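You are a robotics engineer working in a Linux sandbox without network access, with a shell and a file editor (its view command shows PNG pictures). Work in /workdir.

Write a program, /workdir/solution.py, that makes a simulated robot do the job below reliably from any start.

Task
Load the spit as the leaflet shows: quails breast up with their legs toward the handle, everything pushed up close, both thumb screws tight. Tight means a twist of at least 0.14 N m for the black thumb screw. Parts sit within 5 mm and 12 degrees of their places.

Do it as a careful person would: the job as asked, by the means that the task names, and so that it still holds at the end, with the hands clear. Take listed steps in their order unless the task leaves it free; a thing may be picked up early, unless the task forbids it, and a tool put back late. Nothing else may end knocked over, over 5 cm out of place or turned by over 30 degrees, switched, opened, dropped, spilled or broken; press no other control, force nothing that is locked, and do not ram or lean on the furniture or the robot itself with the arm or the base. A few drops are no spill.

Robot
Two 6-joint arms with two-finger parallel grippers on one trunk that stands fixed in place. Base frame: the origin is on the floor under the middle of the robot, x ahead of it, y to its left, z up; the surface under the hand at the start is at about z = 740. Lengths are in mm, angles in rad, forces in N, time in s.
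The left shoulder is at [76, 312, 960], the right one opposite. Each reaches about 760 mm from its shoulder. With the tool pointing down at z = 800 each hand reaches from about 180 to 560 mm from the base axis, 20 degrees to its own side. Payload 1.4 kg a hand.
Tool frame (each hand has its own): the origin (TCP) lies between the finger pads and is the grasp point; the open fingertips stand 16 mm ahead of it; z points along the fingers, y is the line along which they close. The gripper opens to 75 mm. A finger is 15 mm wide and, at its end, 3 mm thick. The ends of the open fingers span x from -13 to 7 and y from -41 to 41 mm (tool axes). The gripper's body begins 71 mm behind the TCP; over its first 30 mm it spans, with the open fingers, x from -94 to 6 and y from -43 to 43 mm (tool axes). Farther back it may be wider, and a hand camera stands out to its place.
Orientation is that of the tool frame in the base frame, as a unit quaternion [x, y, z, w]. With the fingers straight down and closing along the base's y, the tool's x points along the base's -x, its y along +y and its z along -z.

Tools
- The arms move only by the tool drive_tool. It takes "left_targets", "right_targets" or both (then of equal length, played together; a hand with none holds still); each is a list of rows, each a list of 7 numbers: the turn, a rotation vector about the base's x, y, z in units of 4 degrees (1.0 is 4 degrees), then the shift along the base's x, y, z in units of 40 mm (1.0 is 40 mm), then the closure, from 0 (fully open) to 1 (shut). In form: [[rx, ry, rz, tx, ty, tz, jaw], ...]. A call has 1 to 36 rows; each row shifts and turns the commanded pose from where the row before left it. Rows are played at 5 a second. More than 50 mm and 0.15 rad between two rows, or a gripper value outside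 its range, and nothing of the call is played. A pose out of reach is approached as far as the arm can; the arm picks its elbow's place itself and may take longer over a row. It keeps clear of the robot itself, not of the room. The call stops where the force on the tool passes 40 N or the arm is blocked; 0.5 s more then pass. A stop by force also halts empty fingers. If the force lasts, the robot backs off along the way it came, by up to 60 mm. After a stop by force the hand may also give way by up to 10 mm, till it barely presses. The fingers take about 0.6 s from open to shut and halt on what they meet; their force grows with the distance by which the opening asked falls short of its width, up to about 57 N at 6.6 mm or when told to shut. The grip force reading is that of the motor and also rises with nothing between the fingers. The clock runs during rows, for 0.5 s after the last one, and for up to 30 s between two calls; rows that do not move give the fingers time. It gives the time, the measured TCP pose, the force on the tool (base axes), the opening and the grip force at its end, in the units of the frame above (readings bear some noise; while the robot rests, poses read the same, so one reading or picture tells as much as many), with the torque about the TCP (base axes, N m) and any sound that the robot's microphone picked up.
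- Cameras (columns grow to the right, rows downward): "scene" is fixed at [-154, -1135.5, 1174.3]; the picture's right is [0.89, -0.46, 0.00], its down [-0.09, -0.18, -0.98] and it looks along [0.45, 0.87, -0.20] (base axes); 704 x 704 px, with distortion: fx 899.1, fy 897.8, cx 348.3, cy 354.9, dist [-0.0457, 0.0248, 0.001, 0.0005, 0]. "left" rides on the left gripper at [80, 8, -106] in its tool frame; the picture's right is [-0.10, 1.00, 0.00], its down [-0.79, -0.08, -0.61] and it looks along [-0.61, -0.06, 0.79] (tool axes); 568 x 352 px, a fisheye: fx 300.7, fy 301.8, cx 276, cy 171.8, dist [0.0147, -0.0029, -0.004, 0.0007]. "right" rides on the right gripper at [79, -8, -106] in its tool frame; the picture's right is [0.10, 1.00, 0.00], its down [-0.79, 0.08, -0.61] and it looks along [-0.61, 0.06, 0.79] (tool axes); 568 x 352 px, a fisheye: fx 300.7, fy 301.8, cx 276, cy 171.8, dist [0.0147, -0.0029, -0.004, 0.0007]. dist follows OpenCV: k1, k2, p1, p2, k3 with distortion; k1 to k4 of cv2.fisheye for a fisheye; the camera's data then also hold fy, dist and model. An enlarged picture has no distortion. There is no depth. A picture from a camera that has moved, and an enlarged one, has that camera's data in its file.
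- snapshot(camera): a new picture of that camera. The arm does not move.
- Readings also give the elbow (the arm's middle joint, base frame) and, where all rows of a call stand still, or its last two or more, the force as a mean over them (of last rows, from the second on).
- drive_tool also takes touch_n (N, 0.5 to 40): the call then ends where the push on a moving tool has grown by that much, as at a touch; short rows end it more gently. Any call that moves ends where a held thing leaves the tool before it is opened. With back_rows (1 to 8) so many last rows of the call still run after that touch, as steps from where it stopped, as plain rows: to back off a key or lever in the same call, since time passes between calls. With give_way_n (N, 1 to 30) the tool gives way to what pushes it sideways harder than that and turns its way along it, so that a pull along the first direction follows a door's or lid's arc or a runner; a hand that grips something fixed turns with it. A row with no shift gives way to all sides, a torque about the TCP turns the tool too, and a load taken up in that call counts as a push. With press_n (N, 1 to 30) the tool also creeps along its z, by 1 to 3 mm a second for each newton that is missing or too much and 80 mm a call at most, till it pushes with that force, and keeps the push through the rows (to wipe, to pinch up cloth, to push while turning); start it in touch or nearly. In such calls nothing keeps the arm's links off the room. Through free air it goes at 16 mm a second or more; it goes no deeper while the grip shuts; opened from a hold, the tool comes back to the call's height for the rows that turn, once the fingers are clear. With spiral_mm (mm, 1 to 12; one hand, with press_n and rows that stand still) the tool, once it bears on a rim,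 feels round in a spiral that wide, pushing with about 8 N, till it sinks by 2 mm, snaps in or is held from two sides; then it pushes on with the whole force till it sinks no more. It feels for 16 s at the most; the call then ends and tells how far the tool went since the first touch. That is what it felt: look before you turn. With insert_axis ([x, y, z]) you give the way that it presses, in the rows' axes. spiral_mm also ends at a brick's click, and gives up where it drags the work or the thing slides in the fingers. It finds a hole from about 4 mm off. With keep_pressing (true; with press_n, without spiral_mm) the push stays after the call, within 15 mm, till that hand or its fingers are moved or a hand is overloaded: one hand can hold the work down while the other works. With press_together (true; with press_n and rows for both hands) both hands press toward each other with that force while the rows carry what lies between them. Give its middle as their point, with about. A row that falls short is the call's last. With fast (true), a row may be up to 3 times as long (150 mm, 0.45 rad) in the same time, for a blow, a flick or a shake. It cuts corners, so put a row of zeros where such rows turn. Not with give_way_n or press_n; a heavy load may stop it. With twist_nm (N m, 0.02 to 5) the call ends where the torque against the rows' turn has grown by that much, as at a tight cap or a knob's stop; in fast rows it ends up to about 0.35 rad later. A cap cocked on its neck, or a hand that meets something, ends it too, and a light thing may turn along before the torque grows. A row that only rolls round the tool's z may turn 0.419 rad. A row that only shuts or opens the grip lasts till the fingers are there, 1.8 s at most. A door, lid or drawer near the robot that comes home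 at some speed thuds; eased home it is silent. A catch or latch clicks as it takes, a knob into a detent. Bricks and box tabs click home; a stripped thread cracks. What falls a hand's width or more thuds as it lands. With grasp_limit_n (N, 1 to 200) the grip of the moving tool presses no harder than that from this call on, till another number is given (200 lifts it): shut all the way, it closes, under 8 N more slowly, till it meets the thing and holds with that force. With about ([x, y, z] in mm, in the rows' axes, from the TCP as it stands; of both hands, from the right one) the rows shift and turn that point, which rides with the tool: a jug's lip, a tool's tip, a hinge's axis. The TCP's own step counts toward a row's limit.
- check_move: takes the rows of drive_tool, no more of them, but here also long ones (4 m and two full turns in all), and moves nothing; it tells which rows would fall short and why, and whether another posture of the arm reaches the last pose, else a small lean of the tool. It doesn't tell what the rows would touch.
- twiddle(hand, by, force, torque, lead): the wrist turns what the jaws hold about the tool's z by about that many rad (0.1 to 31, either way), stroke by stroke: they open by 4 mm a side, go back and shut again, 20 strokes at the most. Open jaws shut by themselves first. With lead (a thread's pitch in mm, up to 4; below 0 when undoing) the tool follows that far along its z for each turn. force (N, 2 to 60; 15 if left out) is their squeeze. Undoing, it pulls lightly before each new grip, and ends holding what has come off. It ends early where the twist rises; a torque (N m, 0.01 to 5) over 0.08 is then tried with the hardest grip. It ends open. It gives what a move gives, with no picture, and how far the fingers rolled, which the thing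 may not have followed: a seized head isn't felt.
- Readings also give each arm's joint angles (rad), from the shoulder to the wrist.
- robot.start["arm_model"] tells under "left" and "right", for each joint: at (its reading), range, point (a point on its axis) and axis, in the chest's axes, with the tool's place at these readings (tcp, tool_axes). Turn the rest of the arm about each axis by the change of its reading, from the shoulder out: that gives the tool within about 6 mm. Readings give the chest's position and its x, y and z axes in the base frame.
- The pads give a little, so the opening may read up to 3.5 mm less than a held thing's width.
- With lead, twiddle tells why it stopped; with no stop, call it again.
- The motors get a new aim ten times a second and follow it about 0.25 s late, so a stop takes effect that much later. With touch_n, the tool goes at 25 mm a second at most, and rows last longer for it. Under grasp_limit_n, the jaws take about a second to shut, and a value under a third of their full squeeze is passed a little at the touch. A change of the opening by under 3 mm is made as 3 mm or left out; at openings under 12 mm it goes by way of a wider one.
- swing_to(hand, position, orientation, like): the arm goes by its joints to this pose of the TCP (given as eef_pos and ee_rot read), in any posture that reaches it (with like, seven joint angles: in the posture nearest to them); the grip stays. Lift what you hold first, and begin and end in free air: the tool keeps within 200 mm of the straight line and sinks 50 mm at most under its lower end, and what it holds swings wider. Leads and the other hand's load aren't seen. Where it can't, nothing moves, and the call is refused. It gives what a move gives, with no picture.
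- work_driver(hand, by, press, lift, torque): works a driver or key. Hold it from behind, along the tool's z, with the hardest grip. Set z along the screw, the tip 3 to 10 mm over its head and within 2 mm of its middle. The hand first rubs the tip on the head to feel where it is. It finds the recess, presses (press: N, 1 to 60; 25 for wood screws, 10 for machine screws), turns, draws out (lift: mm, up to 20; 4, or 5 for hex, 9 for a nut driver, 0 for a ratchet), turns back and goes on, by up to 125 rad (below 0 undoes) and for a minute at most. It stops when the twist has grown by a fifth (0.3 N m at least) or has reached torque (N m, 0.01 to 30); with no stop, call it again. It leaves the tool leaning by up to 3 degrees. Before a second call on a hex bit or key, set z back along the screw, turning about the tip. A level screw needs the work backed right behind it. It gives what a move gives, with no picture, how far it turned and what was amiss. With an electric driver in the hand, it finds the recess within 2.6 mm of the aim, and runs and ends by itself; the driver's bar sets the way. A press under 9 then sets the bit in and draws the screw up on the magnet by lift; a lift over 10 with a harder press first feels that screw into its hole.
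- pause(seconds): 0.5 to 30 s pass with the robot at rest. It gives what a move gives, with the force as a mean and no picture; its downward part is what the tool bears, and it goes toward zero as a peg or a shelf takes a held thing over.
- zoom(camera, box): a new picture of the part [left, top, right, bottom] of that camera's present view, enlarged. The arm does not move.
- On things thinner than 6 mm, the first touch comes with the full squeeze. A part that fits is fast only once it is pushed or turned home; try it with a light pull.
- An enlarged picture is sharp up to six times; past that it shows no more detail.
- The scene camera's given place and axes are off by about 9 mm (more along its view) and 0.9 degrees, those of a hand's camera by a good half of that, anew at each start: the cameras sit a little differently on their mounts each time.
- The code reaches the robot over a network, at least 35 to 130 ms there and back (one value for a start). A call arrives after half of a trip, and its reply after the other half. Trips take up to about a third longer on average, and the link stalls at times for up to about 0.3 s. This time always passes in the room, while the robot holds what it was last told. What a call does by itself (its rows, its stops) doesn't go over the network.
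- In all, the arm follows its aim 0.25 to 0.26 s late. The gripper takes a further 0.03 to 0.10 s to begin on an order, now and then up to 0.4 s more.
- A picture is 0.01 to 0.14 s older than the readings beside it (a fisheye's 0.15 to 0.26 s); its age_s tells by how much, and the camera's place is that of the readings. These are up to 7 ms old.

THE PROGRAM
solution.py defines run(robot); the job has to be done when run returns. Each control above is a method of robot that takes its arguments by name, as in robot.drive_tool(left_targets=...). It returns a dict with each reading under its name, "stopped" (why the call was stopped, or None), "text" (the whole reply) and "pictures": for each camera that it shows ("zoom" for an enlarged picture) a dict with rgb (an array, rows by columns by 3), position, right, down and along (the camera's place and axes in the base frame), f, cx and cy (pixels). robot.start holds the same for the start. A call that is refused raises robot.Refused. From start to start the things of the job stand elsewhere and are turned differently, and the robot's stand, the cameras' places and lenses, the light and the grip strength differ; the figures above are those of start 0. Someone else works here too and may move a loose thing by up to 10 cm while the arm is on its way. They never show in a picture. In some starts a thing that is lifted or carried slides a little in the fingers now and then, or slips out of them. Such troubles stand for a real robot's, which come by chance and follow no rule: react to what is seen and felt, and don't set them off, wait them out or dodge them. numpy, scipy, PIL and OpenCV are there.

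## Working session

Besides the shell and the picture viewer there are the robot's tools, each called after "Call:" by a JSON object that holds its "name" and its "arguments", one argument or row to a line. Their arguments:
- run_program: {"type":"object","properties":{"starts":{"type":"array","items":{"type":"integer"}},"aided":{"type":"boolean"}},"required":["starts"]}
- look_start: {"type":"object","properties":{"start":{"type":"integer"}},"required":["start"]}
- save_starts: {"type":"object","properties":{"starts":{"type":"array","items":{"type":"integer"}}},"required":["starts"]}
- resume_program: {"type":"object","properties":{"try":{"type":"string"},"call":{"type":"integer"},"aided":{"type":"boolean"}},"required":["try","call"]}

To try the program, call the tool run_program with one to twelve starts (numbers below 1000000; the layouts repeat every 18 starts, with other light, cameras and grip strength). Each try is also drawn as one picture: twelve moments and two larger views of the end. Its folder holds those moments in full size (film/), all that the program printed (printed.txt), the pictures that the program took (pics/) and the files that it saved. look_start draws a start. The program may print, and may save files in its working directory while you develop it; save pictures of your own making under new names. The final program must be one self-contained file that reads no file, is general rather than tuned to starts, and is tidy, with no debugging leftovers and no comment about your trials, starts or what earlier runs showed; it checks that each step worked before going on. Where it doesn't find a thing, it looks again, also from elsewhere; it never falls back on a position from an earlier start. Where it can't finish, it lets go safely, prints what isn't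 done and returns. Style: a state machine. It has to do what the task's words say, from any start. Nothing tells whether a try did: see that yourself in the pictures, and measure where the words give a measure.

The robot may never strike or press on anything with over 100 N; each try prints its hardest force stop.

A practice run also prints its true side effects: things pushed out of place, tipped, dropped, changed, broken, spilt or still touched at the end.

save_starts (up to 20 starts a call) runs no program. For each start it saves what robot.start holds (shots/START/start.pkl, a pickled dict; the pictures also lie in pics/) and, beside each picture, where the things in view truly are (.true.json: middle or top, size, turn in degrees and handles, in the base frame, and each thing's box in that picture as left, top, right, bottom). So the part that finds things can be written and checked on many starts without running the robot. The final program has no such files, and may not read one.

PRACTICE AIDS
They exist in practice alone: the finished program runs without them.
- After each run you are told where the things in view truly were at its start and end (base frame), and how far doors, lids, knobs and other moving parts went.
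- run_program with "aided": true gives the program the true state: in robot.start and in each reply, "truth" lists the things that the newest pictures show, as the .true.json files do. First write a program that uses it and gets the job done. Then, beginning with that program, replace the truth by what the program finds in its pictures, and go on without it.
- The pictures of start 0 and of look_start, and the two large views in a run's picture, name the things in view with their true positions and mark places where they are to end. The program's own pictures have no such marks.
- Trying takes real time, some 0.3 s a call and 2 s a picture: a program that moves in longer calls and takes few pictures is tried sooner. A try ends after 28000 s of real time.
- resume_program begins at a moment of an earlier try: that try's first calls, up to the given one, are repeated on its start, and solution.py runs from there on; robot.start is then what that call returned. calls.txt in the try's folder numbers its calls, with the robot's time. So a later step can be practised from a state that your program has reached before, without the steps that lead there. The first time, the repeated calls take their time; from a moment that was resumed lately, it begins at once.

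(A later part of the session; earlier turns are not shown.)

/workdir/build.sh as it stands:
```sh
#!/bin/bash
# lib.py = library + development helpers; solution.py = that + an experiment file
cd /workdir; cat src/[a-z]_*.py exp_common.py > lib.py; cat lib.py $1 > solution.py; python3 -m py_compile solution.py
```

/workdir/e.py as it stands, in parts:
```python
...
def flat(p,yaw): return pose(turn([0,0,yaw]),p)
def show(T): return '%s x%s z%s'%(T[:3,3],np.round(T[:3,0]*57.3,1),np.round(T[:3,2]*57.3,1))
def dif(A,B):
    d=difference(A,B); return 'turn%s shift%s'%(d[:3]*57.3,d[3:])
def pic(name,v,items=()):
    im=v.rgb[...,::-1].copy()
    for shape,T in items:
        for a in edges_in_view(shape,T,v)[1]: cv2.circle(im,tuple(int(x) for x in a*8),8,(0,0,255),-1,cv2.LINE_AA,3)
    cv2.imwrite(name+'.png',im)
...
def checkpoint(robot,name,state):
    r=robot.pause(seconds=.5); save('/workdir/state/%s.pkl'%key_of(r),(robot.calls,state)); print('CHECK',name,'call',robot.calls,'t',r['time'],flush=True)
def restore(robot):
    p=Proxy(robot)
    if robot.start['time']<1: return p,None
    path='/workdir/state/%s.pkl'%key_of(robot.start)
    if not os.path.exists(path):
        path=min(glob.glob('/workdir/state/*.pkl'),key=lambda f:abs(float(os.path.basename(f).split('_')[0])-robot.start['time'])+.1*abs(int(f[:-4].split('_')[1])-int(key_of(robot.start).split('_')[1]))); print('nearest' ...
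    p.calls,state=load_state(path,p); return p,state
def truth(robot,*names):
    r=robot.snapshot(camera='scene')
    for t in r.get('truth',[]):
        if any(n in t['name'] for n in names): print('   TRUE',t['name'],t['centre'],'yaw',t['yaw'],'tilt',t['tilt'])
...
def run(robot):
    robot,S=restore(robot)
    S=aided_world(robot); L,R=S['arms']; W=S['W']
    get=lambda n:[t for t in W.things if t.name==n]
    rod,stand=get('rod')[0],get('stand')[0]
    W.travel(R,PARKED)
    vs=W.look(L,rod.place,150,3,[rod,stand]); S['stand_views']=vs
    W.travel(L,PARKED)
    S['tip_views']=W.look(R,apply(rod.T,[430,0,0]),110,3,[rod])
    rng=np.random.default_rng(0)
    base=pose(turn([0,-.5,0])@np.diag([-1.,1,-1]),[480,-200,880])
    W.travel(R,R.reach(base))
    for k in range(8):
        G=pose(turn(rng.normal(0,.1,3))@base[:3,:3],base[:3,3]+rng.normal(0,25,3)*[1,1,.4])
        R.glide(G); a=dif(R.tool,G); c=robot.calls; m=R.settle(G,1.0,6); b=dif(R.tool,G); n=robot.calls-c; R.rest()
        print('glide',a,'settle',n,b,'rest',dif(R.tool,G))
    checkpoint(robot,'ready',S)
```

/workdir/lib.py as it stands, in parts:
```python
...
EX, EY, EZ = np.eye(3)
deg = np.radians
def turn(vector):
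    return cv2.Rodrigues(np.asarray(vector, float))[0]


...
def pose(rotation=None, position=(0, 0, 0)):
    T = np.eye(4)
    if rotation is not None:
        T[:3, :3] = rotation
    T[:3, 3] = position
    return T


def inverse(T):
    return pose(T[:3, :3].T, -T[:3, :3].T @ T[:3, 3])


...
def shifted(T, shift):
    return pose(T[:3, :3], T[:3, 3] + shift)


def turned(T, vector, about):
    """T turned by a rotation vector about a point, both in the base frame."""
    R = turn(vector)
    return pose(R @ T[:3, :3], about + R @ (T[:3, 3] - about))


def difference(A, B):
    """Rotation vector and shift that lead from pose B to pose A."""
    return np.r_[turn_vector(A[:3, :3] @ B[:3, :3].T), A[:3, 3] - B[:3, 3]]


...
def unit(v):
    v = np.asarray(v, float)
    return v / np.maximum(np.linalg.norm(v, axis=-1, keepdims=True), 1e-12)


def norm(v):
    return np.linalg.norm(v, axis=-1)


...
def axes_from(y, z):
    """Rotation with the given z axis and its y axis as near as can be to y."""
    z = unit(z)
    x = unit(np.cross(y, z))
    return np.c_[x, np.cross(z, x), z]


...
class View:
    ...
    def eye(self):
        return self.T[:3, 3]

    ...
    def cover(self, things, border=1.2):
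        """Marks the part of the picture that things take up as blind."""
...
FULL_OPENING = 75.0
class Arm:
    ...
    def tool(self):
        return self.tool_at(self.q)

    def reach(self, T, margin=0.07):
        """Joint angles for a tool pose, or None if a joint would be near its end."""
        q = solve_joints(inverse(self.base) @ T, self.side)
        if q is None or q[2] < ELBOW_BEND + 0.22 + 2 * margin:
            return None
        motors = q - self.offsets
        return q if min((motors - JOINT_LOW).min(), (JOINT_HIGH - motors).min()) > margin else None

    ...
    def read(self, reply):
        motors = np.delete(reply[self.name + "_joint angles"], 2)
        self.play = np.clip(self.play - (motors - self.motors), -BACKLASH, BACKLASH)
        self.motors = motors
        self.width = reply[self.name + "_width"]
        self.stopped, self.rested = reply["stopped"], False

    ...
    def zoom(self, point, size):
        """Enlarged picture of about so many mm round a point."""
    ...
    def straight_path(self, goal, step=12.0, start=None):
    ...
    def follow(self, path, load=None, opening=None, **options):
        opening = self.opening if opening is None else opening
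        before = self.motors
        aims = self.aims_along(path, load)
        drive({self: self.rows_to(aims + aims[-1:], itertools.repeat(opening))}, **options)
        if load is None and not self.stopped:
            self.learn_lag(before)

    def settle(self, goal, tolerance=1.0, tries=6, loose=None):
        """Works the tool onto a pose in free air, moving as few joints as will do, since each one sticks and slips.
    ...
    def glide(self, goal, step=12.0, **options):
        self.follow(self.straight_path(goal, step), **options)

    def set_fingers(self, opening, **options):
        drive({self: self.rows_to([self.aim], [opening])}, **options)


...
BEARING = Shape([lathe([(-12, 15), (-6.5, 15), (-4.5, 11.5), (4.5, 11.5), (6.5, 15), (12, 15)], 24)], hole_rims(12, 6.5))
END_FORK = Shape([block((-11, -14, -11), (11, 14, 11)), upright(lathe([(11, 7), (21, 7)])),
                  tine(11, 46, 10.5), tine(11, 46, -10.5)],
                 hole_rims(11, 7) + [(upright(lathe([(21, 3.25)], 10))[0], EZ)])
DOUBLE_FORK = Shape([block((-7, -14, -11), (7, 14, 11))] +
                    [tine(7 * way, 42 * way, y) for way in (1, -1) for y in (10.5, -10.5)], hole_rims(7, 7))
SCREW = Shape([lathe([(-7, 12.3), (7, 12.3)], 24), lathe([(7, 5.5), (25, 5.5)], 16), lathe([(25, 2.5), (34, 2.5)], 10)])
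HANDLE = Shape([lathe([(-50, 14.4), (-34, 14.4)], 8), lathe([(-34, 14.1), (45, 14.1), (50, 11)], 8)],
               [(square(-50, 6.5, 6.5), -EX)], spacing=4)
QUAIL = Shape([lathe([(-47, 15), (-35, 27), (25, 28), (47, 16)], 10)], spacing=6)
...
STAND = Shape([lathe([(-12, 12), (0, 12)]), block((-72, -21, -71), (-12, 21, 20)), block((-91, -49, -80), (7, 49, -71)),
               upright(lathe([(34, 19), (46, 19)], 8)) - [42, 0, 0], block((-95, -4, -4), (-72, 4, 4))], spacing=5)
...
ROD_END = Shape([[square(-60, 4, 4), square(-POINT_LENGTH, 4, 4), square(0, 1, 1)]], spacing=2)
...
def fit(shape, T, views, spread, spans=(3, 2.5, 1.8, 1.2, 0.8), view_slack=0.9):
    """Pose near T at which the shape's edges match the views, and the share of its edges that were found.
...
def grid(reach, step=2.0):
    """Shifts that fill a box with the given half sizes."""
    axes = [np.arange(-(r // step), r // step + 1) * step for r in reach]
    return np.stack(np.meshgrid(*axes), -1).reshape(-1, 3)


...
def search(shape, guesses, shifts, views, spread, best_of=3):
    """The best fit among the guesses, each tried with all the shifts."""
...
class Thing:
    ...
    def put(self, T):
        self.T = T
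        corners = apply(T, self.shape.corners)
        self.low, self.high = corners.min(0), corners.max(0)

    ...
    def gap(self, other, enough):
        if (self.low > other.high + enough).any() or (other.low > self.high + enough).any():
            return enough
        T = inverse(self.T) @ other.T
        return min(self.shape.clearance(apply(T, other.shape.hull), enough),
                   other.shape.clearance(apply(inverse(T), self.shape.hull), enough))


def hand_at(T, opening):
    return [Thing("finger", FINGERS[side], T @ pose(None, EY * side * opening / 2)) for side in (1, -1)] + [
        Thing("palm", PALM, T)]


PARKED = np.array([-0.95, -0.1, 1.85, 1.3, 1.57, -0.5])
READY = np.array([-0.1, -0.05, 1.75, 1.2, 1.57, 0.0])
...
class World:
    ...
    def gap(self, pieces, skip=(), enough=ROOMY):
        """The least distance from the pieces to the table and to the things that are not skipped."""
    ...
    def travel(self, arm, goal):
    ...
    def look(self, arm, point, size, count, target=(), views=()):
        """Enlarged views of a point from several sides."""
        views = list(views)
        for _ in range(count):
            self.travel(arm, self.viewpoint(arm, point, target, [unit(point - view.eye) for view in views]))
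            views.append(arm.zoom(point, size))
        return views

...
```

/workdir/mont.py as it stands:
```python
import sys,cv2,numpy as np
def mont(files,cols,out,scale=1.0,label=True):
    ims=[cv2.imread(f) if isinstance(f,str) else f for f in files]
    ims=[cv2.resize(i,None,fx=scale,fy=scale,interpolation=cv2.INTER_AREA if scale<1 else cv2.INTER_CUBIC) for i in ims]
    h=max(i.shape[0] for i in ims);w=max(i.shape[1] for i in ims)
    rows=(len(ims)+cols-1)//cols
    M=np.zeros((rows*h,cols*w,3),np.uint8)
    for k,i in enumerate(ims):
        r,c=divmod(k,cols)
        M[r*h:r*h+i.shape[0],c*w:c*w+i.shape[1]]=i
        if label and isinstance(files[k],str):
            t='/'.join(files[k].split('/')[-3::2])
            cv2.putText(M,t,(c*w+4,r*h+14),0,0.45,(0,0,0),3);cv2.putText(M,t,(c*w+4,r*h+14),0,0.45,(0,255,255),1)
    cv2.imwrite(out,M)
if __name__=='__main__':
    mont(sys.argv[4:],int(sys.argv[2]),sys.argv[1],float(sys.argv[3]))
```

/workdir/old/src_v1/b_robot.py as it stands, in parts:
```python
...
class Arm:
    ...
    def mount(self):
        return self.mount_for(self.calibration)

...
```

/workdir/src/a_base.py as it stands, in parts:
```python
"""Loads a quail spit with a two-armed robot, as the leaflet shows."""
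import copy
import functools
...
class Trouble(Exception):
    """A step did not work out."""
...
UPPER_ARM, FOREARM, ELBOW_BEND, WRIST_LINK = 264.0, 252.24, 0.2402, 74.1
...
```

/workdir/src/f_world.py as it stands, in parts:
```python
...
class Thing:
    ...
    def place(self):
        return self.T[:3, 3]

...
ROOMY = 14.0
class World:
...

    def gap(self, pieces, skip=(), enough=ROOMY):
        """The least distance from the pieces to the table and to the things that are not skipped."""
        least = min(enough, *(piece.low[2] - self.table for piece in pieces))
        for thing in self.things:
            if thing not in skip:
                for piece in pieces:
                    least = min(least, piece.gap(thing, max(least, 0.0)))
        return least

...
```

View /workdir/v/a.png

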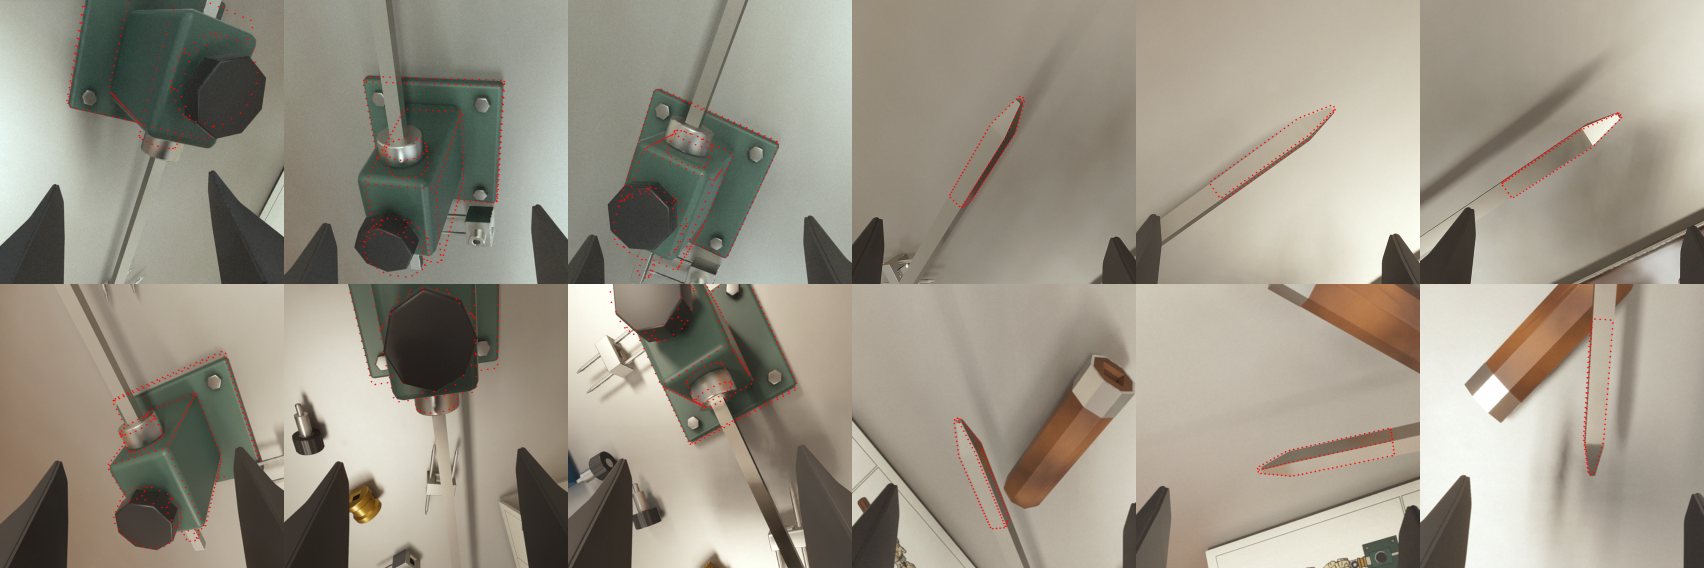

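```bash
cd /workdir; cat > skills_dev.py <<'E'
def corner_grip(tilt, depth, lean=0.0):
    approach = np.array([0, np.sin(tilt), -np.cos(tilt)])
    R = axes_from(-EX, approach)
    T = pose(R, -(depth + 16) * approach + 2 * R[:, 0])
    return turned(T, lean * R[:, 0], -depth * approach)
def back(T,d): return shifted(T,-d*T[:3,2])
def get(W,n): return [t for t in W.things if t.name==n]
def locate_rod(S):
    W=S['W']; rod,stand=get(W,'rod')[0],get(W,'stand')[0]
    T,fo=search(STAND,[rod.T],grid([14,14,8]),S['stand_views'],[.02,.02,.03,8,8,8])
    E,fo=search(ROD_END,[T@pose(None,[448,0,0])],grid([14,16,12]),S['tip_views'],[.02,.02,.03,8,8,8])
    x=unit(E[:3,3]-T[:3,3]); R=axes_from(np.cross(EZ,x),np.cross(x,np.cross(EZ,x)))
    S['L']=norm(E[:3,3]-T[:3,3]); rod.put(pose(R,T[:3,3])); stand.put(rod.T); W.table=T[2,3]-80
def observe(W,arm,thing,size,n=3,spread=(.03,.03,.1,5,5,5),rolls=(0,)):
    vs=W.look(arm,thing.place,size,n,[thing])
    T,f=search(thing.shape,[thing.T@pose(turn(r*EX)) for r in rolls],grid([10,10,8]),vs,spread)
    print('observe',thing.name,dif(T,thing.T),round(f,2)); thing.put(T); return vs
def pick(W,arm,thing,grasp,opening,force,size=70,tag='p'):
    arm.opening=opening; arm.set_fingers(opening)
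    W.travel(arm,arm.reach(back(thing.T@grasp,30)))
    v=arm.zoom(thing.place,size)
    T,f=fit(thing.shape,thing.T,[v],[.01,.01,.02,1,1,1],view_slack=.05); print('pregrasp',dif(T,thing.T),round(f,2)); pic(tag+'_pre',v,[(thing.shape,T)])
    goal=T@grasp
    arm.glide(back(goal,12)); arm.settle(back(goal,12),1.5,3,goal[:3,2]); arm.glide(goal,5); m=arm.settle(goal,1.2,4)
    print('at grasp',dif(arm.tool,goal))
    g=inverse(T)@arm.tool
    arm.set_fingers(0,grasp_limit_n=force); print('width',arm.width,arm.robot.last[arm.name+'_grip_force'])
    arm.held=(thing,g); W.things.remove(thing)
    arm.glide(shifted(arm.tool,30*EZ)); in_hand(arm,size,tag+'_held')
def in_hand(arm,size,tag,spread=(.05,.05,.05,1.5,1.5,1.5)):
    thing,g=arm.held; v=arm.zoom((arm.tool@inverse(g))[:3,3],size); T0=arm.tool@inverse(g)
    T,f=fit(thing.shape,T0,[v],spread,view_slack=.05); print('in hand',dif(inverse(T0)@T,np.eye(4)),round(f,2),'width',arm.width); pic(tag,v,[(thing.shape,T)])
    arm.held=(thing,inverse(T)@arm.tool); return v
def slide(arm,T0,direction,distance,limit,step=10,verbose=True,force=0.):
    while True:
        done=(arm.tool[:3,3]-T0[:3,3])@direction
        if done>distance-1.5: return done,force
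        ahead=min(done+step,distance); goal=shifted(T0,ahead*direction)
        arm.follow(arm.straight_path(goal,max(5,step/3)),load=np.r_[0,0,0,force*direction])
        got=(arm.tool[:3,3]-T0[:3,3])@direction
        if verbose: print('  slide %.1f/%.1f F %.1f'%(got,ahead,force),dif(arm.tool,shifted(T0,got*direction)),arm.robot.last[arm.name+'_ft_force'],arm.width,arm.stopped or '')
        if arm.stopped or (force>=limit and got-done<.7): return got,force
        force=np.clip(force+.18*(ahead-got),0,limit)
def relax(arm):
    arm.follow([arm.q]*2,load=np.zeros(6))
def thread(S,arm,flip,front,depth,limit,tag):
    W=S['W']; rod=get(W,'rod')[0]; L=S['L']; thing,g=arm.held
    slot=lambda s,g,r=rod.T: r@pose(None,[s,0,0])@flip@g
    W.travel(arm,arm.reach(slot(L+front+45,g)))
    arm.glide(slot(L+front+10,g)); arm.settle(slot(L+front+10,g),1.5,3,EY)
    v=in_hand(arm,110,tag+'_tip'); g=arm.held[1]
    v.cover([Thing('',thing.shape,arm.tool@inverse(g))])
    E0=rod.T@pose(None,[L,0,0]); E,f=fit(ROD_END,E0,[v],[.005,.005,.005,1,1,1],view_slack=.05); print('tip',dif(E,E0),round(f,2)); pic(tag+'_tip2',v,[(ROD_END,E)])
    r=shifted(rod.T,E[:3,3]-E0[:3,3])
    T0=slot(L+front+5,g,r); arm.glide(T0,5); arm.settle(T0,1.2,4,EY); print('before',dif(arm.tool,T0))
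    got,F=slide(arm,T0,-rod.T[:3,0],depth+5,limit,8)
    relax(arm)
    return L+front+5-got
def release(W,arm,opening):
    thing,g=arm.held; thing.put(arm.tool@inverse(g)); arm.set_fingers(opening); arm.held=None; W.things.append(thing)
    arm.glide(back(arm.tool,35),8)
def push_home(S,thing,s,rear,target,limit,depth=7.5):
    W=S['W']; rod=get(W,'rod')[0]; L,R=S['arms']; d=-rod.T[:3,0]
    at=lambda s,tilt: rod.T@pose(None,[s+rear+3.2,0,0])@corner_grip(tilt,depth,-.22)
    for arm in (R,L):
        def span(tilt):
            k=s
            while k>target-8 and arm.reach(at(k-5,tilt),.12) is not None: k-=5
            return k if arm.reach(back(at(s+10,tilt),25),.1) is not None else s
        tilt=min((.45,.6,.75),key=lambda t:max(span(t),target-8)+40*t); end=span(tilt); print(arm.name,'tilt',tilt,'from',s,'to',end)
        if end>s-5: continue
        if arm is L: W.travel(R,PARKED)
        arm.set_fingers(0,grasp_limit_n=20); T0=at(s+10,tilt)
        W.travel(arm,arm.reach(back(T0,25))); arm.glide(T0,8); arm.settle(T0,1.5,3,EY)
        got,F=slide(arm,T0,d,s+10-max(end,target-8),limit,18); s=s+10-got
        relax(arm); arm.glide(shifted(arm.tool,-8*d),6); arm.glide(back(arm.tool,25),8)
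        thing.put(rod.T@pose(None,[s,0,0])@pose(rod.T[:3,:3].T@thing.T[:3,:3])); print('pushed to',s,'target',target)
        truth(arm.robot,thing.name)
        if F>=limit: break
    return s
E
cat > exp6.py <<'E'
def run(robot):
    robot,S=restore(robot); L,R=S['arms']; W=S['W']; locate_rod(S)
    b=get(W,'bearing')[0]
    W.travel(R,PARKED)
    observe(W,L,b,70,rolls=(0,.4,.8,1.2),spread=(.2,.03,.1,5,5,5))
    print(show(b.T))
    # bring it to the right arm
    def best(arm,opts,T):
        good=[(norm(arm.reach(T@g)-READY),k) for k,g in enumerate(opts) if arm.reach(T@g) is not None and arm.reach(back(T@g,30)) is not None and W.gap(hand_at(T@g,44),[b])>4]
        return opts[min(good)[1]] if good else None
    flips=[pose(turn(a*np.pi/2*EX)@turn(c*np.pi*EZ)) for a in range(4) for c in range(2)]
    g=best(L,[f@corner_grip(0,2) for f in flips],b.T); pick(W,L,b,g,44,30,tag='b1')
    for spot in ([450,10],[470,-120],[330,-20],[330,60]):
        T=flat([*spot,W.table+15],deg(-90)); 
        if W.gap(hand_at(T@corner_grip(.5,7),44)+[Thing('',BEARING,shifted(T,14*EZ))])>8: break
    g=L.held[1]; f=min(flips,key=lambda f:norm(difference(T@f@g,T@corner_grip(0,2))[:3])); goal=T@f@g; print(spot,show(goal))
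    W.travel(L,L.reach(shifted(goal,30*EZ))); L.glide(shifted(goal,8*EZ)); L.settle(shifted(goal,8*EZ),1.5,3); print(slide(L,shifted(goal,8*EZ),-EZ,14,1.5,4)); relax(L)
    release(W,L,44); truth(robot,'bearing'); W.travel(L,PARKED)
    checkpoint(robot,'staged',S)
    observe(W,R,b,70,spread=(.2,.03,.1,5,5,5)); print(show(b.T))
    f=min(flips,key=lambda f:norm(difference(b.T@inverse(f),T)[:3]))
    pick(W,R,b,inverse(f)@corner_grip(.5,7),44,40,tag='b2')
    s=thread(S,R,f,12,50,6,'b3'); release(W,R,44); truth(robot,'bearing')
    checkpoint(robot,'threaded',S)
    push_home(S,b,s,12,12,6)
    checkpoint(robot,'bearing home',S)
E
cat skills_dev.py exp6.py > e.py; ./build.sh e.py; tail -3 runs/013_start8/calls.txt
```

```text
160 241.3 s drive_tool
161 242.8 s pause
162 243.8 s pause
```

Call:
{"name": "resume_program", "arguments": {
  "try": "013_start8",
  "call": 162,
  "aided": true
}}

```text
start 8: the program crashed; ended at 271 s after 11 calls; force stops 0; side effects: none; picture: runs/014_start8/film.png
truly, at the start (base frame, mm): brass spit bearing middle [452.0, 221.0, 755.0], turned -68.0 degrees; end fork middle [330.0, 175.0, 756.0], turned -19.0 degrees; raw quail middle [350.0, -38.0, 771.0], turned -81.0 degrees; double fork middle [463.0, 439.0, 751.0], turned -178.0 degrees; raw quail middle [359.0, -164.0, 771.0], turned -90.0 degrees; double fork middle [534.0, 233.0, 751.0], turned -103.0 degrees; raw quail middle [369.0, -289.0, 771.0], turned -82.0 degrees; end fork middle [464.0, 106.0, 756.0], turned -149.0 degrees; wooden spit handle middle [518.0, -45.0, 753.0], turned 45.0 degrees; black thumb screw middle [392.0, 358.0, 753.0], turned -89.0 degrees; black thumb screw middle [425.0, 310.0, 753.0], turned 173.0 degrees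; steel quail tray middle [359.0, -163.0, 747.0], turned -85.0 degrees; thumb screw holder middle [340.0, 415.0, 749.0], turned -90.0 degrees
truly, at the end (base frame, mm): brass spit bearing middle [452.0, 221.0, 755.0], turned -68.0 degrees; end fork middle [330.0, 175.0, 756.0], turned -19.0 degrees; raw quail middle [350.0, -38.0, 771.0], turned -81.0 degrees; double fork middle [463.0, 439.0, 751.0], turned -178.0 degrees; raw quail middle [359.0, -164.0, 771.0], turned -90.0 degrees; double fork middle [534.0, 233.0, 751.0], turned -103.0 degrees; raw quail middle [369.0, -289.0, 771.0], turned -82.0 degrees; end fork middle [464.0, 106.0, 756.0], turned -149.0 degrees; wooden spit handle middle [518.0, -45.0, 753.0], turned 45.0 degrees; black thumb screw middle [392.0, 358.0, 753.0], turned -89.0 degrees; black thumb screw middle [425.0, 310.0, 753.0], turned 173.0 degrees; thumb screw holder middle [340.0, 415.0, 749.0], turned -90.0 degrees; leaflet middle [730.0, 11.0, 873.0], turned -78.0 degrees; steel quail tray middle [359.0, -163.0, 747.0], turned -85.0 degrees
observe bearing turn[ 1.1 -0.5  0.5] shift[-1.7  4.7  2.5] 0.56
[437.5 226.2 752.9] x[ 22.  -52.9  -0.8] z[-0.5 -1.1 57.3]
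Traceback (most recent call last):
  File "solution.py", line 1197, in run
    g=best(L,[f@corner_grip(0,2) for f in flips],b.T); pick(W,L,b,g,44,30,tag='b1')
                                                       ~~~~^^^^^^^^^^^^^^^^^^^^^^^^
  File "solution.py", line 1125, in pick
    W.travel(arm,arm.reach(back(thing.T@grasp,30)))
                                ~~~~~~~^~~~~~
ValueError: matmul: Input operand 1 does not have enough dimensions (has 0, gufunc core with signature (n?,k),(k,m?)->(n?,m?) requires 1)
```

```bash
cd /workdir; cat > src/g_parts.py <<'E'


# ---------------------------------------------------------------------------
# The parts and the ways to hold them
# ---------------------------------------------------------------------------
Grip = collections.namedtuple("Grip", "T width cost")
Kind = collections.namedtuple("Kind", "shape rest size squeeze alike grips mounts")
HALF_TURN = pose(turn(np.pi * EZ))
QUARTER_ROLLS = [pose(turn(k * np.pi / 2 * EX)) for k in range(4)]
SPARE = 18.0


def grip(closing, approach, depth, width, cost=0.0, through=(0, 0, 0)):
    """The fingertips end depth mm past the point through."""
    R = axes_from(closing, approach)
    return Grip(pose(R, through + (depth - 16) * R[:, 2]), width, cost)


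def grips_round(shape, closing, width, depths, through=(0, 0, 0), cost=0.0):
    """Grips from all sides round a closing line that keep clear of the rest of the thing."""
    thing, found = Thing("", shape, np.eye(4)), []
    for way, angle, depth in itertools.product((1, -1), np.arange(24) * np.pi / 12, depths):
        option = grip(way * closing, turn(angle * closing) @ -EZ, depth, width, cost + 0.08 * (depths[0] - depth), through)
        if min(piece.gap(thing, 2.0) for piece in hand_at(option.T, width + 5)) > 1.5:
            found.append(option)
    return found


def corner_grip(tilt, width):
    """In the rod's frame: the fingers close along the rod, above it and on the robot's side of it."""
    approach = np.array([0, np.sin(tilt), -np.cos(tilt)])
    depth = max(5.2 * (np.sin(tilt) + np.cos(tilt)) + 0.5, 10.5 * np.sin(tilt) + 2.3)
    return grip(-EX, approach, -depth, width, abs(tilt - 0.5), 2 * np.cross(-EX, approach))


def side_grips(width, depth, rolls, through):
    """In the rod's frame: the fingers close across the rod, with the camera on the side of the rod's point."""
    return [grip(turn(roll * EX) @ EY * -1, turn(roll * EX) @ turn(lean * EY) @ -EZ, depth, width, roll + abs(lean), through)
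            for roll in rolls for lean in (0.0, 0.3, -0.3)]


@functools.cache
def kind_of(name):
    def corners(width):
        return [corner_grip(tilt, width) for tilt in (0.3, 0.42, 0.54, 0.66)]

    if name == "bearing":
        return Kind(BEARING, 15.0, 70, 30, [a @ b for a in QUARTER_ROLLS for b in (np.eye(4), HALF_TURN)],
                    grips_round(BEARING, EX, 24, (4, -2)), corners(24))
    if name == "end":
        return Kind(END_FORK, 11.0, 100, 40, [np.eye(4)],
                    grips_round(END_FORK, EY, 28, (5, 0)) + grips_round(END_FORK, EX, 22, (-2, -7)), corners(22))
    if name == "double":
        return Kind(DOUBLE_FORK, 11.0, 110, 40, [a @ b for a in QUARTER_ROLLS[::2] for b in (np.eye(4), HALF_TURN)],
                    grips_round(DOUBLE_FORK, EY, 28, (5, 0)) + grips_round(DOUBLE_FORK, EX, 14, (-2, -7)), corners(14))
    if name == "handle":
        return Kind(HANDLE, 13.3, 140, 50, QUARTER_ROLLS,
                    [option._replace(T=roll @ option.T) for roll in QUARTER_ROLLS for x in (0, -25, 25)
                     for option in grips_round(HANDLE, EY, 27, (7,), (x, 0, 0), abs(x) / 50)],
                    side_grips(27, 7, (0.0,), (0, 0, 0)))
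    if name == "quail":
        return Kind(QUAIL, 27.0, 130, 6, [np.eye(4)], grips_round(QUAIL, EY, 56, (10,)),
                    side_grips(56, 10, (0.0, 0.2, 0.4), (0, 0, 0)))
    return Kind(SCREW, 12.3, 70, 30, [np.eye(4)],
                grips_round(SCREW, EY, 24.5, (5, 2)) + grips_round(SCREW, EY, 11, (4,), (16, 0, 0), 0.5), [])


def backed(T, distance):
    return shifted(T, -distance * T[:3, 2])


def hold_cost(world, arm, tool, width, skip):
    """How awkward it is to get the hand round something with the tool there; infinite if it cannot be done."""
    q = arm.reach(tool, 0.1)
    if q is None or tool[2, 2] > -0.6 or arm.reach(backed(tool, 30), 0.1) is None:
        return np.inf
    opening = min(width + SPARE, FULL_OPENING)
    pieces = [piece for distance in (0, 15, 30) for piece in hand_at(backed(tool, distance), opening)]
    gap = world.gap(pieces, skip, 10.0, table=False)
    low = min(piece.low[2] for piece in pieces) - world.table
    if min(gap, low) < 2.0:
        return np.inf
    return 0.15 * norm(q - READY) + 0.2 * (10 - gap) + 0.1 * max(6 - low, 0) + 1.5 * max(0.9 - q[2] + ELBOW_BEND, 0)


def best_mount(world, arm, thing, T, mounts):
    """The cheapest way to take the thing at T so that it can be mounted: cost, grip and the mounted pose's flip."""
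    options = [(mount.cost + hold_cost(world, arm, T @ inverse(flip) @ mount.T, mount.width, (thing,)),
                mount._replace(T=inverse(flip) @ mount.T), flip) for mount, flip in mounts]
    return min(options, key=lambda option: option[0], default=(np.inf, None, None))


def plan_transfer(world, arms, thing, taker, mounts):
    """An arm, a grip and a free place on the table from which the taker can mount the thing."""
    kind = kind_of(thing.name)
    takes = sorted(((option.cost + hold_cost(world, arm, thing.T @ option.T, option.width, (thing,)), k, arm, option)
                    for arm in arms for k, option in enumerate(kind.grips)), key=lambda take: take[:2])
    takes = [take for take in takes if np.isfinite(take[0])][:16]
    spots = sorted(itertools.product(range(260, 561, 35), range(-480, 481, 35)),
                   key=lambda spot: norm(np.subtract(spot, (400, 150 * taker.side))))
    best = (np.inf,)
    for count, (x, y) in enumerate(spots):
        if best[0] < 2.0 + 0.03 * count:
            break
        for yaw in np.arange(12) * np.pi / 6:
            T = pose(turn(yaw * EZ), (x, y, world.table + kind.rest))
            puts = [take for take in takes if (T @ take[3].T)[2, 2] < -0.6 and take[2].reach(T @ take[3].T) is not None]
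            if not puts or world.gap([Thing("", kind.shape, T)], (thing,), 16.0, table=False) < 16:
                continue
            cost = best_mount(world, taker, thing, T, mounts)[0]
            for take_cost, _, arm, option in puts:
                if cost + take_cost < best[0]:
                    total = cost + take_cost + hold_cost(world, arm, T @ option.T, option.width, (thing,))
                    best = min(best, (total, arm, option, T), key=lambda entry: entry[0])
    if not np.isfinite(best[0]):
        raise Trouble("no way to take the %s" % thing.name)
    return best[1:]
E
python3 - <<'E'
p='/workdir/src/f_world.py'; s=open(p).read()
s=s.replace("def gap(self, pieces, skip=(), enough=ROOMY):","def gap(self, pieces, skip=(), enough=ROOMY, table=True):")
s=s.replace("least = min(enough, *(piece.low[2] - self.table for piece in pieces))","least = min(enough, *(piece.low[2] - self.table for piece in pieces)) if table else enough")
open(p,'w').write(s)
p='/workdir/src/a_base.py'; s=open(p).read(); s=s.replace('import copy','import collections\nimport copy'); open(p,'w').write(s)
p='/workdir/skills_dev.py'; s=open(p).read()
s=s[s.index('def back('):]
s=s.replace("corner_grip(tilt,depth,-.22)","pusher(tilt,depth,-.22)")
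s+='''
def pusher(tilt, depth, lean=0.0):
    approach = np.array([0, np.sin(tilt), -np.cos(tilt)])
    R = axes_from(-EX, approach)
    T = pose(R, -(depth + 16) * approach + 2 * R[:, 0])
    return turned(T, lean * R[:, 0], -depth * approach)
def mounts_for(S,thing,flip0,front,depth):
    W=S['W']; rod=get(W,'rod')[0]; R=S['arms'][1]; k=kind_of(thing.name)
    ok=[m for m in k.mounts if all(R.reach(rod.T@pose(None,[s,0,0])@m.T,.1) is not None for s in (S['L']+front+45,S['L']+front-depth))]
    return [(m,flip0@a) for m in ok for a in k.alike]
def nearest_arm(S,thing): return S['arms'][0 if thing.place[1]>60 else 1]
def use(S,arm):
    o=[a for a in S['arms'] if a is not arm][0]
    if norm(o.q-PARKED)>.2: S['W'].travel(o,PARKED)
def fetch(S,thing,mounts,tag,taker=None):
    W=S['W']; k=kind_of(thing.name); taker=taker or S['arms'][1]
    for n in range(3):
        arm=nearest_arm(S,thing) if n==0 else taker
        use(S,arm); arm.set_fingers(75)
        if thing.name!='quail': observe(W,arm,thing,k.size,spread=(.2 if thing.name in('bearing','handle') else .03,.03,.1,5,5,5))
        t0=time.time(); c,g,flip=best_mount(W,taker,thing,thing.T,mounts)
        if c<3.5:
            print('mount grip',c,show(g.T)); use(S,taker); pick(W,taker,thing,g.T,min(75,g.width+SPARE),k.squeeze,k.size,tag+'m'); return flip
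        arm,g,T=plan_transfer(W,S['arms'],thing,taker,mounts); print('transfer',arm.name,show(g.T),'to',show(T),time.time()-t0)
        use(S,arm); pick(W,arm,thing,g.T,min(75,g.width+SPARE),k.squeeze,k.size,tag+'t')
        goal=shifted(T@arm.held[1],6*EZ); W.travel(arm,arm.reach(shifted(goal,15*EZ))); arm.glide(goal); arm.settle(goal,1.5,2)
        slide(arm,goal,-EZ,10,1.,4); relax(arm); release(W,arm,min(75,g.width+SPARE)); truth(arm.robot,thing.name)
'''
s=s.replace("arm.glide(shifted(arm.tool,30*EZ)); in_hand","arm.glide(shifted(arm.tool,15*EZ)); in_hand")
open(p,'w').write(s)
E
cat > exp6.py <<'E'
def run(robot):
    robot,S=restore(robot); L,R=S['arms']; W=S['W']; locate_rod(S)
    b=get(W,'bearing')[0]
    f=fetch(S,b,mounts_for(S,b,np.eye(4),12,50),'b')
    checkpoint(robot,'held',S)
    s=thread(S,R,f,12,50,6,'b3'); release(W,R,42); truth(robot,'bearing'); S['s']=s
    checkpoint(robot,'threaded',S)
    push_home(S,b,s,12,12,6)
    checkpoint(robot,'bearing home',S)
E
cat skills_dev.py exp6.py > e.py; ./build.sh e.py; cat > t1.py <<'E'
from dev import *
for n in 'bearing end double handle quail screw'.split():
    t=time.time(); k=kind_of(n); print(n,len(k.grips),time.time()-t)
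E
python3 t1.py
```

```text
bearing 96 0.04228043556213379
end 124 0.1104896068572998
double 124 0.15014433860778809
handle 576 0.2795553207397461
quail 48 0.02424001693725586
screw 112 0.07578372955322266
```

Call:
{"name": "resume_program", "arguments": {
  "try": "013_start8",
  "call": 162,
  "aided": true
}}

```text
start 8: the program ran to its end; ended at 470 s after 127 calls; force stops 0; side effects: none; picture: runs/015_start8/film.png
truly, at the start (base frame, mm): brass spit bearing middle [452.0, 221.0, 755.0], turned -68.0 degrees; end fork middle [330.0, 175.0, 756.0], turned -19.0 degrees; raw quail middle [350.0, -38.0, 771.0], turned -81.0 degrees; double fork middle [463.0, 439.0, 751.0], turned -178.0 degrees; raw quail middle [359.0, -164.0, 771.0], turned -90.0 degrees; double fork middle [534.0, 233.0, 751.0], turned -103.0 degrees; raw quail middle [369.0, -289.0, 771.0], turned -82.0 degrees; end fork middle [464.0, 106.0, 756.0], turned -149.0 degrees; wooden spit handle middle [518.0, -45.0, 753.0], turned 45.0 degrees; black thumb screw middle [392.0, 358.0, 753.0], turned -89.0 degrees; black thumb screw middle [425.0, 310.0, 753.0], turned 173.0 degrees; steel quail tray middle [359.0, -163.0, 747.0], turned -85.0 degrees; thumb screw holder middle [340.0, 415.0, 749.0], turned -90.0 degrees
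truly, at the end (base frame, mm): brass spit bearing middle [540.0, 328.0, 819.0], turned -90.0 degrees; end fork middle [330.0, 175.0, 756.0], turned -19.0 degrees; raw quail middle [350.0, -38.0, 771.0], turned -81.0 degrees; double fork middle [463.0, 439.0, 751.0], turned -178.0 degrees; raw quail middle [359.0, -164.0, 771.0], turned -90.0 degrees; double fork middle [534.0, 233.0, 751.0], turned -103.0 degrees; raw quail middle [369.0, -289.0, 771.0], turned -82.0 degrees; end fork middle [464.0, 106.0, 756.0], turned -149.0 degrees; wooden spit handle middle [518.0, -45.0, 753.0], turned 45.0 degrees; black thumb screw middle [392.0, 358.0, 753.0], turned -89.0 degrees; black thumb screw middle [425.0, 310.0, 753.0], turned 173.0 degrees; thumb screw holder middle [340.0, 415.0, 749.0], turned -90.0 degrees; leaflet middle [730.0, 11.0, 873.0], turned -78.0 degrees
1 0.  1.6] [-3.3, -3.3, 0.8] 0.0 
  slide 105.1/104.7 F 0.4 turn[ 0.7 -0.1 -0.1] shift[2.1 0.  1.7] [-2.9, -3.5, -0.1] 0.0 
  slide 121.7/123.1 F 0.4 turn[ 0.6 -0.  -0. ] shift[3.  0.  2.3] [-3.1, -4.1, -0.1] 0.0 
  slide 140.3/139.7 F 0.6 turn[ 1.  -0.2 -0. ] shift[2.2 0.  1.4] [-3.8, -4.0, 1.2] 0.0 
  slide 158.4/158.3 F 0.5 turn[ 1.  -0.3  0.1] shift[2.7 0.  3.7] [-4.2, -3.7, 0.1] 0.0 
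  slide 177.4/176.4 F 0.5 turn[ 0.9 -0.5  0.1] shift[2.  0.  2.5] [-4.2, -4.5, 1.3] 0.0 
  slide 194.3/195.4 F 0.3 turn[ 0.9 -0.3 -0.1] shift[3.6 0.  3.3] [-4.7, -4.9, 0.8] 0.0 
  slide 212.9/212.3 F 0.5 turn[ 0.8 -0.3 -0.2] shift[1.8 0.  3.6] [-5.1, -5.8, 0.0] 0.0 
  slide 230.3/230.9 F 0.4 turn[ 0.9 -0.4  0.2] shift[3.  0.  3.3] [-4.5, -6.3, 0.0] 0.0 
  slide 249.7/248.3 F 0.5 turn[ 1.2 -0.2  0.1] shift[1.7 0.  3.1] [-5.7, -6.8, 1.1] 0.0 
pushed to 172.40999767594965 target 12
   TRUE brass spit bearing [540.0, 170.0, 819.0] yaw -91.0 tilt 0
left tilt 0.45 from 172.40999767594965 to 2.409997675949654
  slide 10.9/19.9 F 0.0 turn[-1.3 -0.1 -0.6] shift[ 1.7  0.  -1.8] [3.3, -4.0, 1.2] 0.0 
  slide 31.4/28.9 F 1.6 turn[ 0.6 -0.2  0.2] shift[ 2.   0.  -1.5] [1.0, -4.5, 1.8] 0.0 
  slide 49.1/49.4 F 1.2 turn[ 0.1 -0.1  0. ] shift[ 2.2  0.  -1.3] [3.4, -3.8, 0.9] 0.0 
  slide 64.2/67.1 F 1.2 turn[-0.6 -0.1 -0.2] shift[ 2.6  0.  -1.3] [3.4, -3.9, 0.8] 0.0 
  slide 81.8/82.2 F 1.7 turn[-0.5  0.3 -0.2] shift[ 2.   0.  -1.9] [4.3, -1.9, 0.3] 0.0 
  slide 104.7/99.8 F 1.8 turn[0.  0.2 0.3] shift[ 1.7  0.  -2.3] [3.1, -2.5, -0.3] 0.0 
  slide 121.9/122.7 F 0.9 turn[-0.1  0.2  0. ] shift[ 2.   0.  -2.3] [4.8, -2.5, 0.8] 0.0 
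  slide 138.0/139.9 F 1.1 turn[-0.5  0.2 -0.2] shift[ 2.   0.  -1.8] [3.7, -3.1, 0.5] 0.0 
  slide 158.4/156.0 F 1.4 turn[-0.3  0.3  0.2] shift[ 1.8  0.  -1.9] [4.2, -1.3, -0.1] 0.0 
  slide 169.9/176.4 F 1.0 turn[-1.1 -0.  -0.3] shift[ 1.6  0.  -3. ] [4.7, -3.8, -0.2] 0.0 
  slide 171.0/178.4 F 2.1 turn[-1.1 -0.  -0.4] shift[ 1.1  0.  -2.7] [4.3, -4.1, -0.4] 0.0 
  slide 171.0/178.4 F 3.5 turn[-1.1 -0.  -0.4] shift[ 1.1  0.  -2.7] [4.4, -5.4, -0.2] 0.0 
  slide 171.5/178.4 F 4.8 turn[-1.1 -0.  -0.3] shift[ 1.1  0.  -2.7] [4.4, -6.9, -0.1] 0.0 
  slide 172.8/178.4 F 6.0 turn[-0.9  0.  -0.2] shift[ 1.1  0.  -2.6] [4.8, -7.7, -1.1] 0.0 
  slide 172.8/178.4 F 6.0 turn[-0.9  0.  -0.2] shift[ 1.1  0.  -2.6] [5.1, -8.3, -0.9] 0.0 
pushed to 9.64511650243989 target 12
   TRUE brass spit bearing [540.0, 328.0, 819.0] yaw -90.0 tilt 0
CHECK bearing home call 289 t 470.3
```

```bash
cd /workdir; head -40 runs/015_start8/printed.txt | cut -c1-170; python3 mont.py v/a.png 3 0.7 runs/015_start8/b*.png; ls runs/015_start8/
```

```text
observe bearing turn[ 1.7 -2.5 -0.7] shift[-2.   5.   2.2] 0.56
transfer left [ 0.  -6.  10.4] x[  0.  -49.6 -28.6] z[  0.   28.6 -49.6] to [ 435.  -130.   753.4] x[ -0.  -57.3   0. ] z[ 0.   0.  57.3] 0.1314563751220703
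pregrasp turn[-0.1 -0.   0. ] shift[-0.3  0.9 -0.1] 0.45
at grasp turn[-0.2  0.  -0.2] shift[0.8 0.2 0.7]
width 23.8 29.8
in hand turn[ 0.1 -0.  -0.3] shift[-0.2  0.1 -0.1] 0.57 width 23.8
  slide 4.5/5.8 F 0.0 turn[0.5 0.2 0. ] shift[-1.8  1.9  0. ] [-3.2, 4.0, 3.0] 23.8 
  slide 4.4/8.5 F 0.2 turn[ 0.4  0.1 -0. ] shift[-1.6  1.5  0. ] [-3.5, 6.0, 0.4] 23.8 
  slide 4.6/8.4 F 1.0 turn[-0.2  0.1 -0. ] shift[ 0.  -0.4  0. ] [-3.2, 3.5, 0.6] 23.8 
  slide 5.1/8.6 F 1.0 turn[-0.2  0.1 -0. ] shift[-0.1 -0.3  0. ] [-3.4, 4.0, 1.2] 23.8 
   TRUE brass spit bearing [445.0, -135.0, 755.0] yaw -91.0 tilt 0
observe bearing turn[-0.5 -3.1  0.2] shift[-0.   0.  -0.5] 0.57
mount grip 0.2880292274867635 [  0.  -13.9  19.3] x[  0.  -49.1 -29.5] z[  0.   29.5 -49.1]
pregrasp turn[ 0.  -0.  -0.3] shift[-0.   0.3 -0.4] 0.45
at grasp turn[-0.1  0.   0. ] shift[-0.1  0.1  1. ]
width 23.5 29.7
in hand turn[ 0.   0.4 -0.4] shift[-0.2 -0.2 -0.5] 0.28 width 23.5
CHECK held call 221 t 350.3
in hand turn[ 0.  -0.6 -0. ] shift[-0.3 -0.1  0. ] 0.48 width 23.5
tip turn[ 0.  0. -0.] shift[0.  0.3 0.3] 0.9
before turn[-0.1  0.7 -0.2] shift[-0.7  0.9  0.8]
  slide 6.8/8.9 F 0.0 turn[-0.3  0.7  0.1] shift[-3.3 -0.  -0.6] [-3.8, -2.5, -0.9] 23.5 
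  slide 12.1/14.8 F 0.4 turn[-0.6  0.2 -0.2] shift[-2.  -0.   0.1] [-3.5, -2.2, -0.6] 23.5 
  slide 20.4/20.1 F 0.9 turn[ 0.1 -0.1  0.1] shift[-0.9 -0.   0.6] [-3.2, -3.8, -0.3] 23.5 
  slide 31.6/28.4 F 0.8 turn[ 0.6 -0.6  0.3] shift[ 0.2 -0.   1.5] [-2.7, -2.3, -1.0] 23.5 
  slide 41.4/39.6 F 0.2 turn[ 0.7 -0.4  0.4] shift[0.9 0.  1.3] [-4.4, -2.3, 0.1] 23.5 
  slide 48.6/49.4 F 0.0 turn[ 0.3 -0.4  0.2] shift[0.6 0.  0.9] [-4.9, -4.0, -1.4] 23.5 
  slide 54.8/55.0 F 0.1 turn[ 0.3 -0.5 -0.1] shift[1.  0.  2.3] [-3.8, -4.1, -2.2] 23.5 
   TRUE brass spit bearing [540.0, -69.0, 819.0] yaw -90.0 tilt 0
CHECK threaded call 243 t 377.5
right tilt 0.75 from 412.09082567382 to 172.09082567382
  slide 14.1/17.1 F 0.0 turn[ 0.1 -0.1 -0.3] shift[1.6 0.  1.3] [-3.2, -2.6, 1.1] 0.0 
  slide 30.1/32.1 F 0.5 turn[-0.3  0.3 -0.4] shift[-0.9 -0.  -0.9] [-3.3, -2.5, 1.6] 0.0 
  slide 50.9/48.1 F 0.9 turn[ 0.7 -0.1  0.3] shift[-0.5 -0.   1.3] [-4.0, -2.9, -0.9] 0.0 
  slide 68.6/68.9 F 0.4 turn[ 0.8 -0.2  0.2] shift[2.  0.  1.2] [-4.1, -4.3, -0.6] 0.0 
  slide 86.7/86.6 F 0.4 turn[ 0.6 -0.2 -0.2] shift[2.1 0.  1.6] [-3.3, -3.3, 0.8] 0.0 
  slide 105.1/104.7 F 0.4 turn[ 0.7 -0.1 -0.1] shift[2.1 0.  1.7] [-2.9, -3.5, -0.1] 0.0 
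  slide 121.7/123.1 F 0.4 turn[ 0.6 -0.  -0. ] shift[3.  0.  2.3] [-3.1, -4.1, -0.1] 0.0 
  slide 140.3/139.7 F 0.6 turn[ 1.  -0.2 -0. ] shift[2.2 0.  1.4] [-3.8, -4.0, 1.2] 0.0 
  slide 158.4/158.3 F 0.5 turn[ 1.  -0.3  0.1] shift[2.7 0.  3.7] [-4.2, -3.7, 0.1] 0.0 
b3_tip.png
b3_tip2.png
bm_held.png
bm_pre.png
bt_held.png
bt_pre.png
calls.txt
film
film.png
pics
printed.txt
solution.py
```

View /workdir/v/a.png

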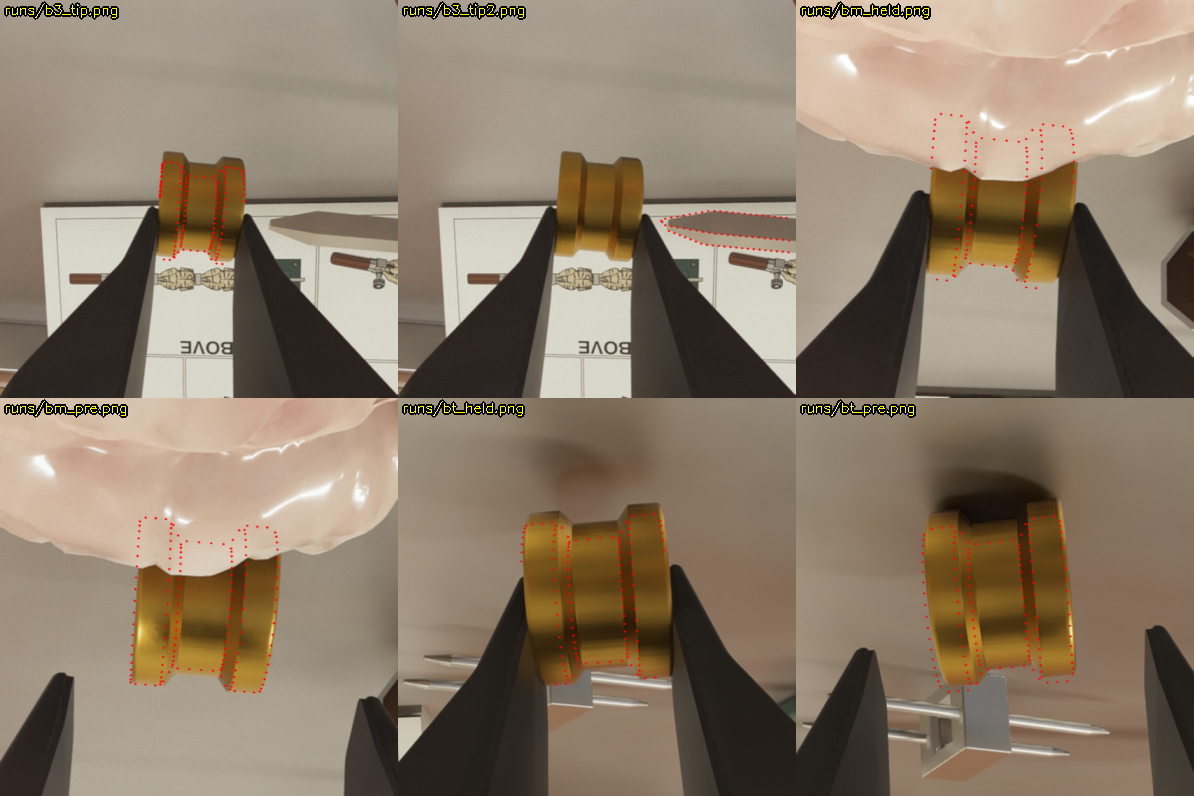

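```bash
cd /workdir; python3 - <<'E'
import cv2,numpy as np
a=cv2.imread('runs/015_start8/b3_tip.png')[180:420,180:420]; b=cv2.imread('runs/015_start8/bt_pre.png')[110:450,130:470]
cv2.imwrite('v/a.png',np.hstack([cv2.resize(x,(680,680),interpolation=cv2.INTER_CUBIC) for x in(a,b)]))
E
grep -l zoom runs/015_start8/pics/*.json | head -3; ls runs/015_start8/pics | head; cat $(ls runs/015_start8/pics/*zoom*.json | head -1)
```

```text
197_zoom.json
197_zoom.png
200_zoom.json
200_zoom.png
203_zoom.json
203_zoom.png
208_zoom.json
208_zoom.png
216_zoom.json
216_zoom.png
{"position": [425.2, 342.3, 901.5], "right": [0.9722, 0.2341, -0.0069], "down": [0.1407, -0.5607, 0.816], "along": [0.1872, -0.7943, -0.578], "f": 1428.5, "cx": 256.0, "cy": 634.8, "age_s": 0.195}
```

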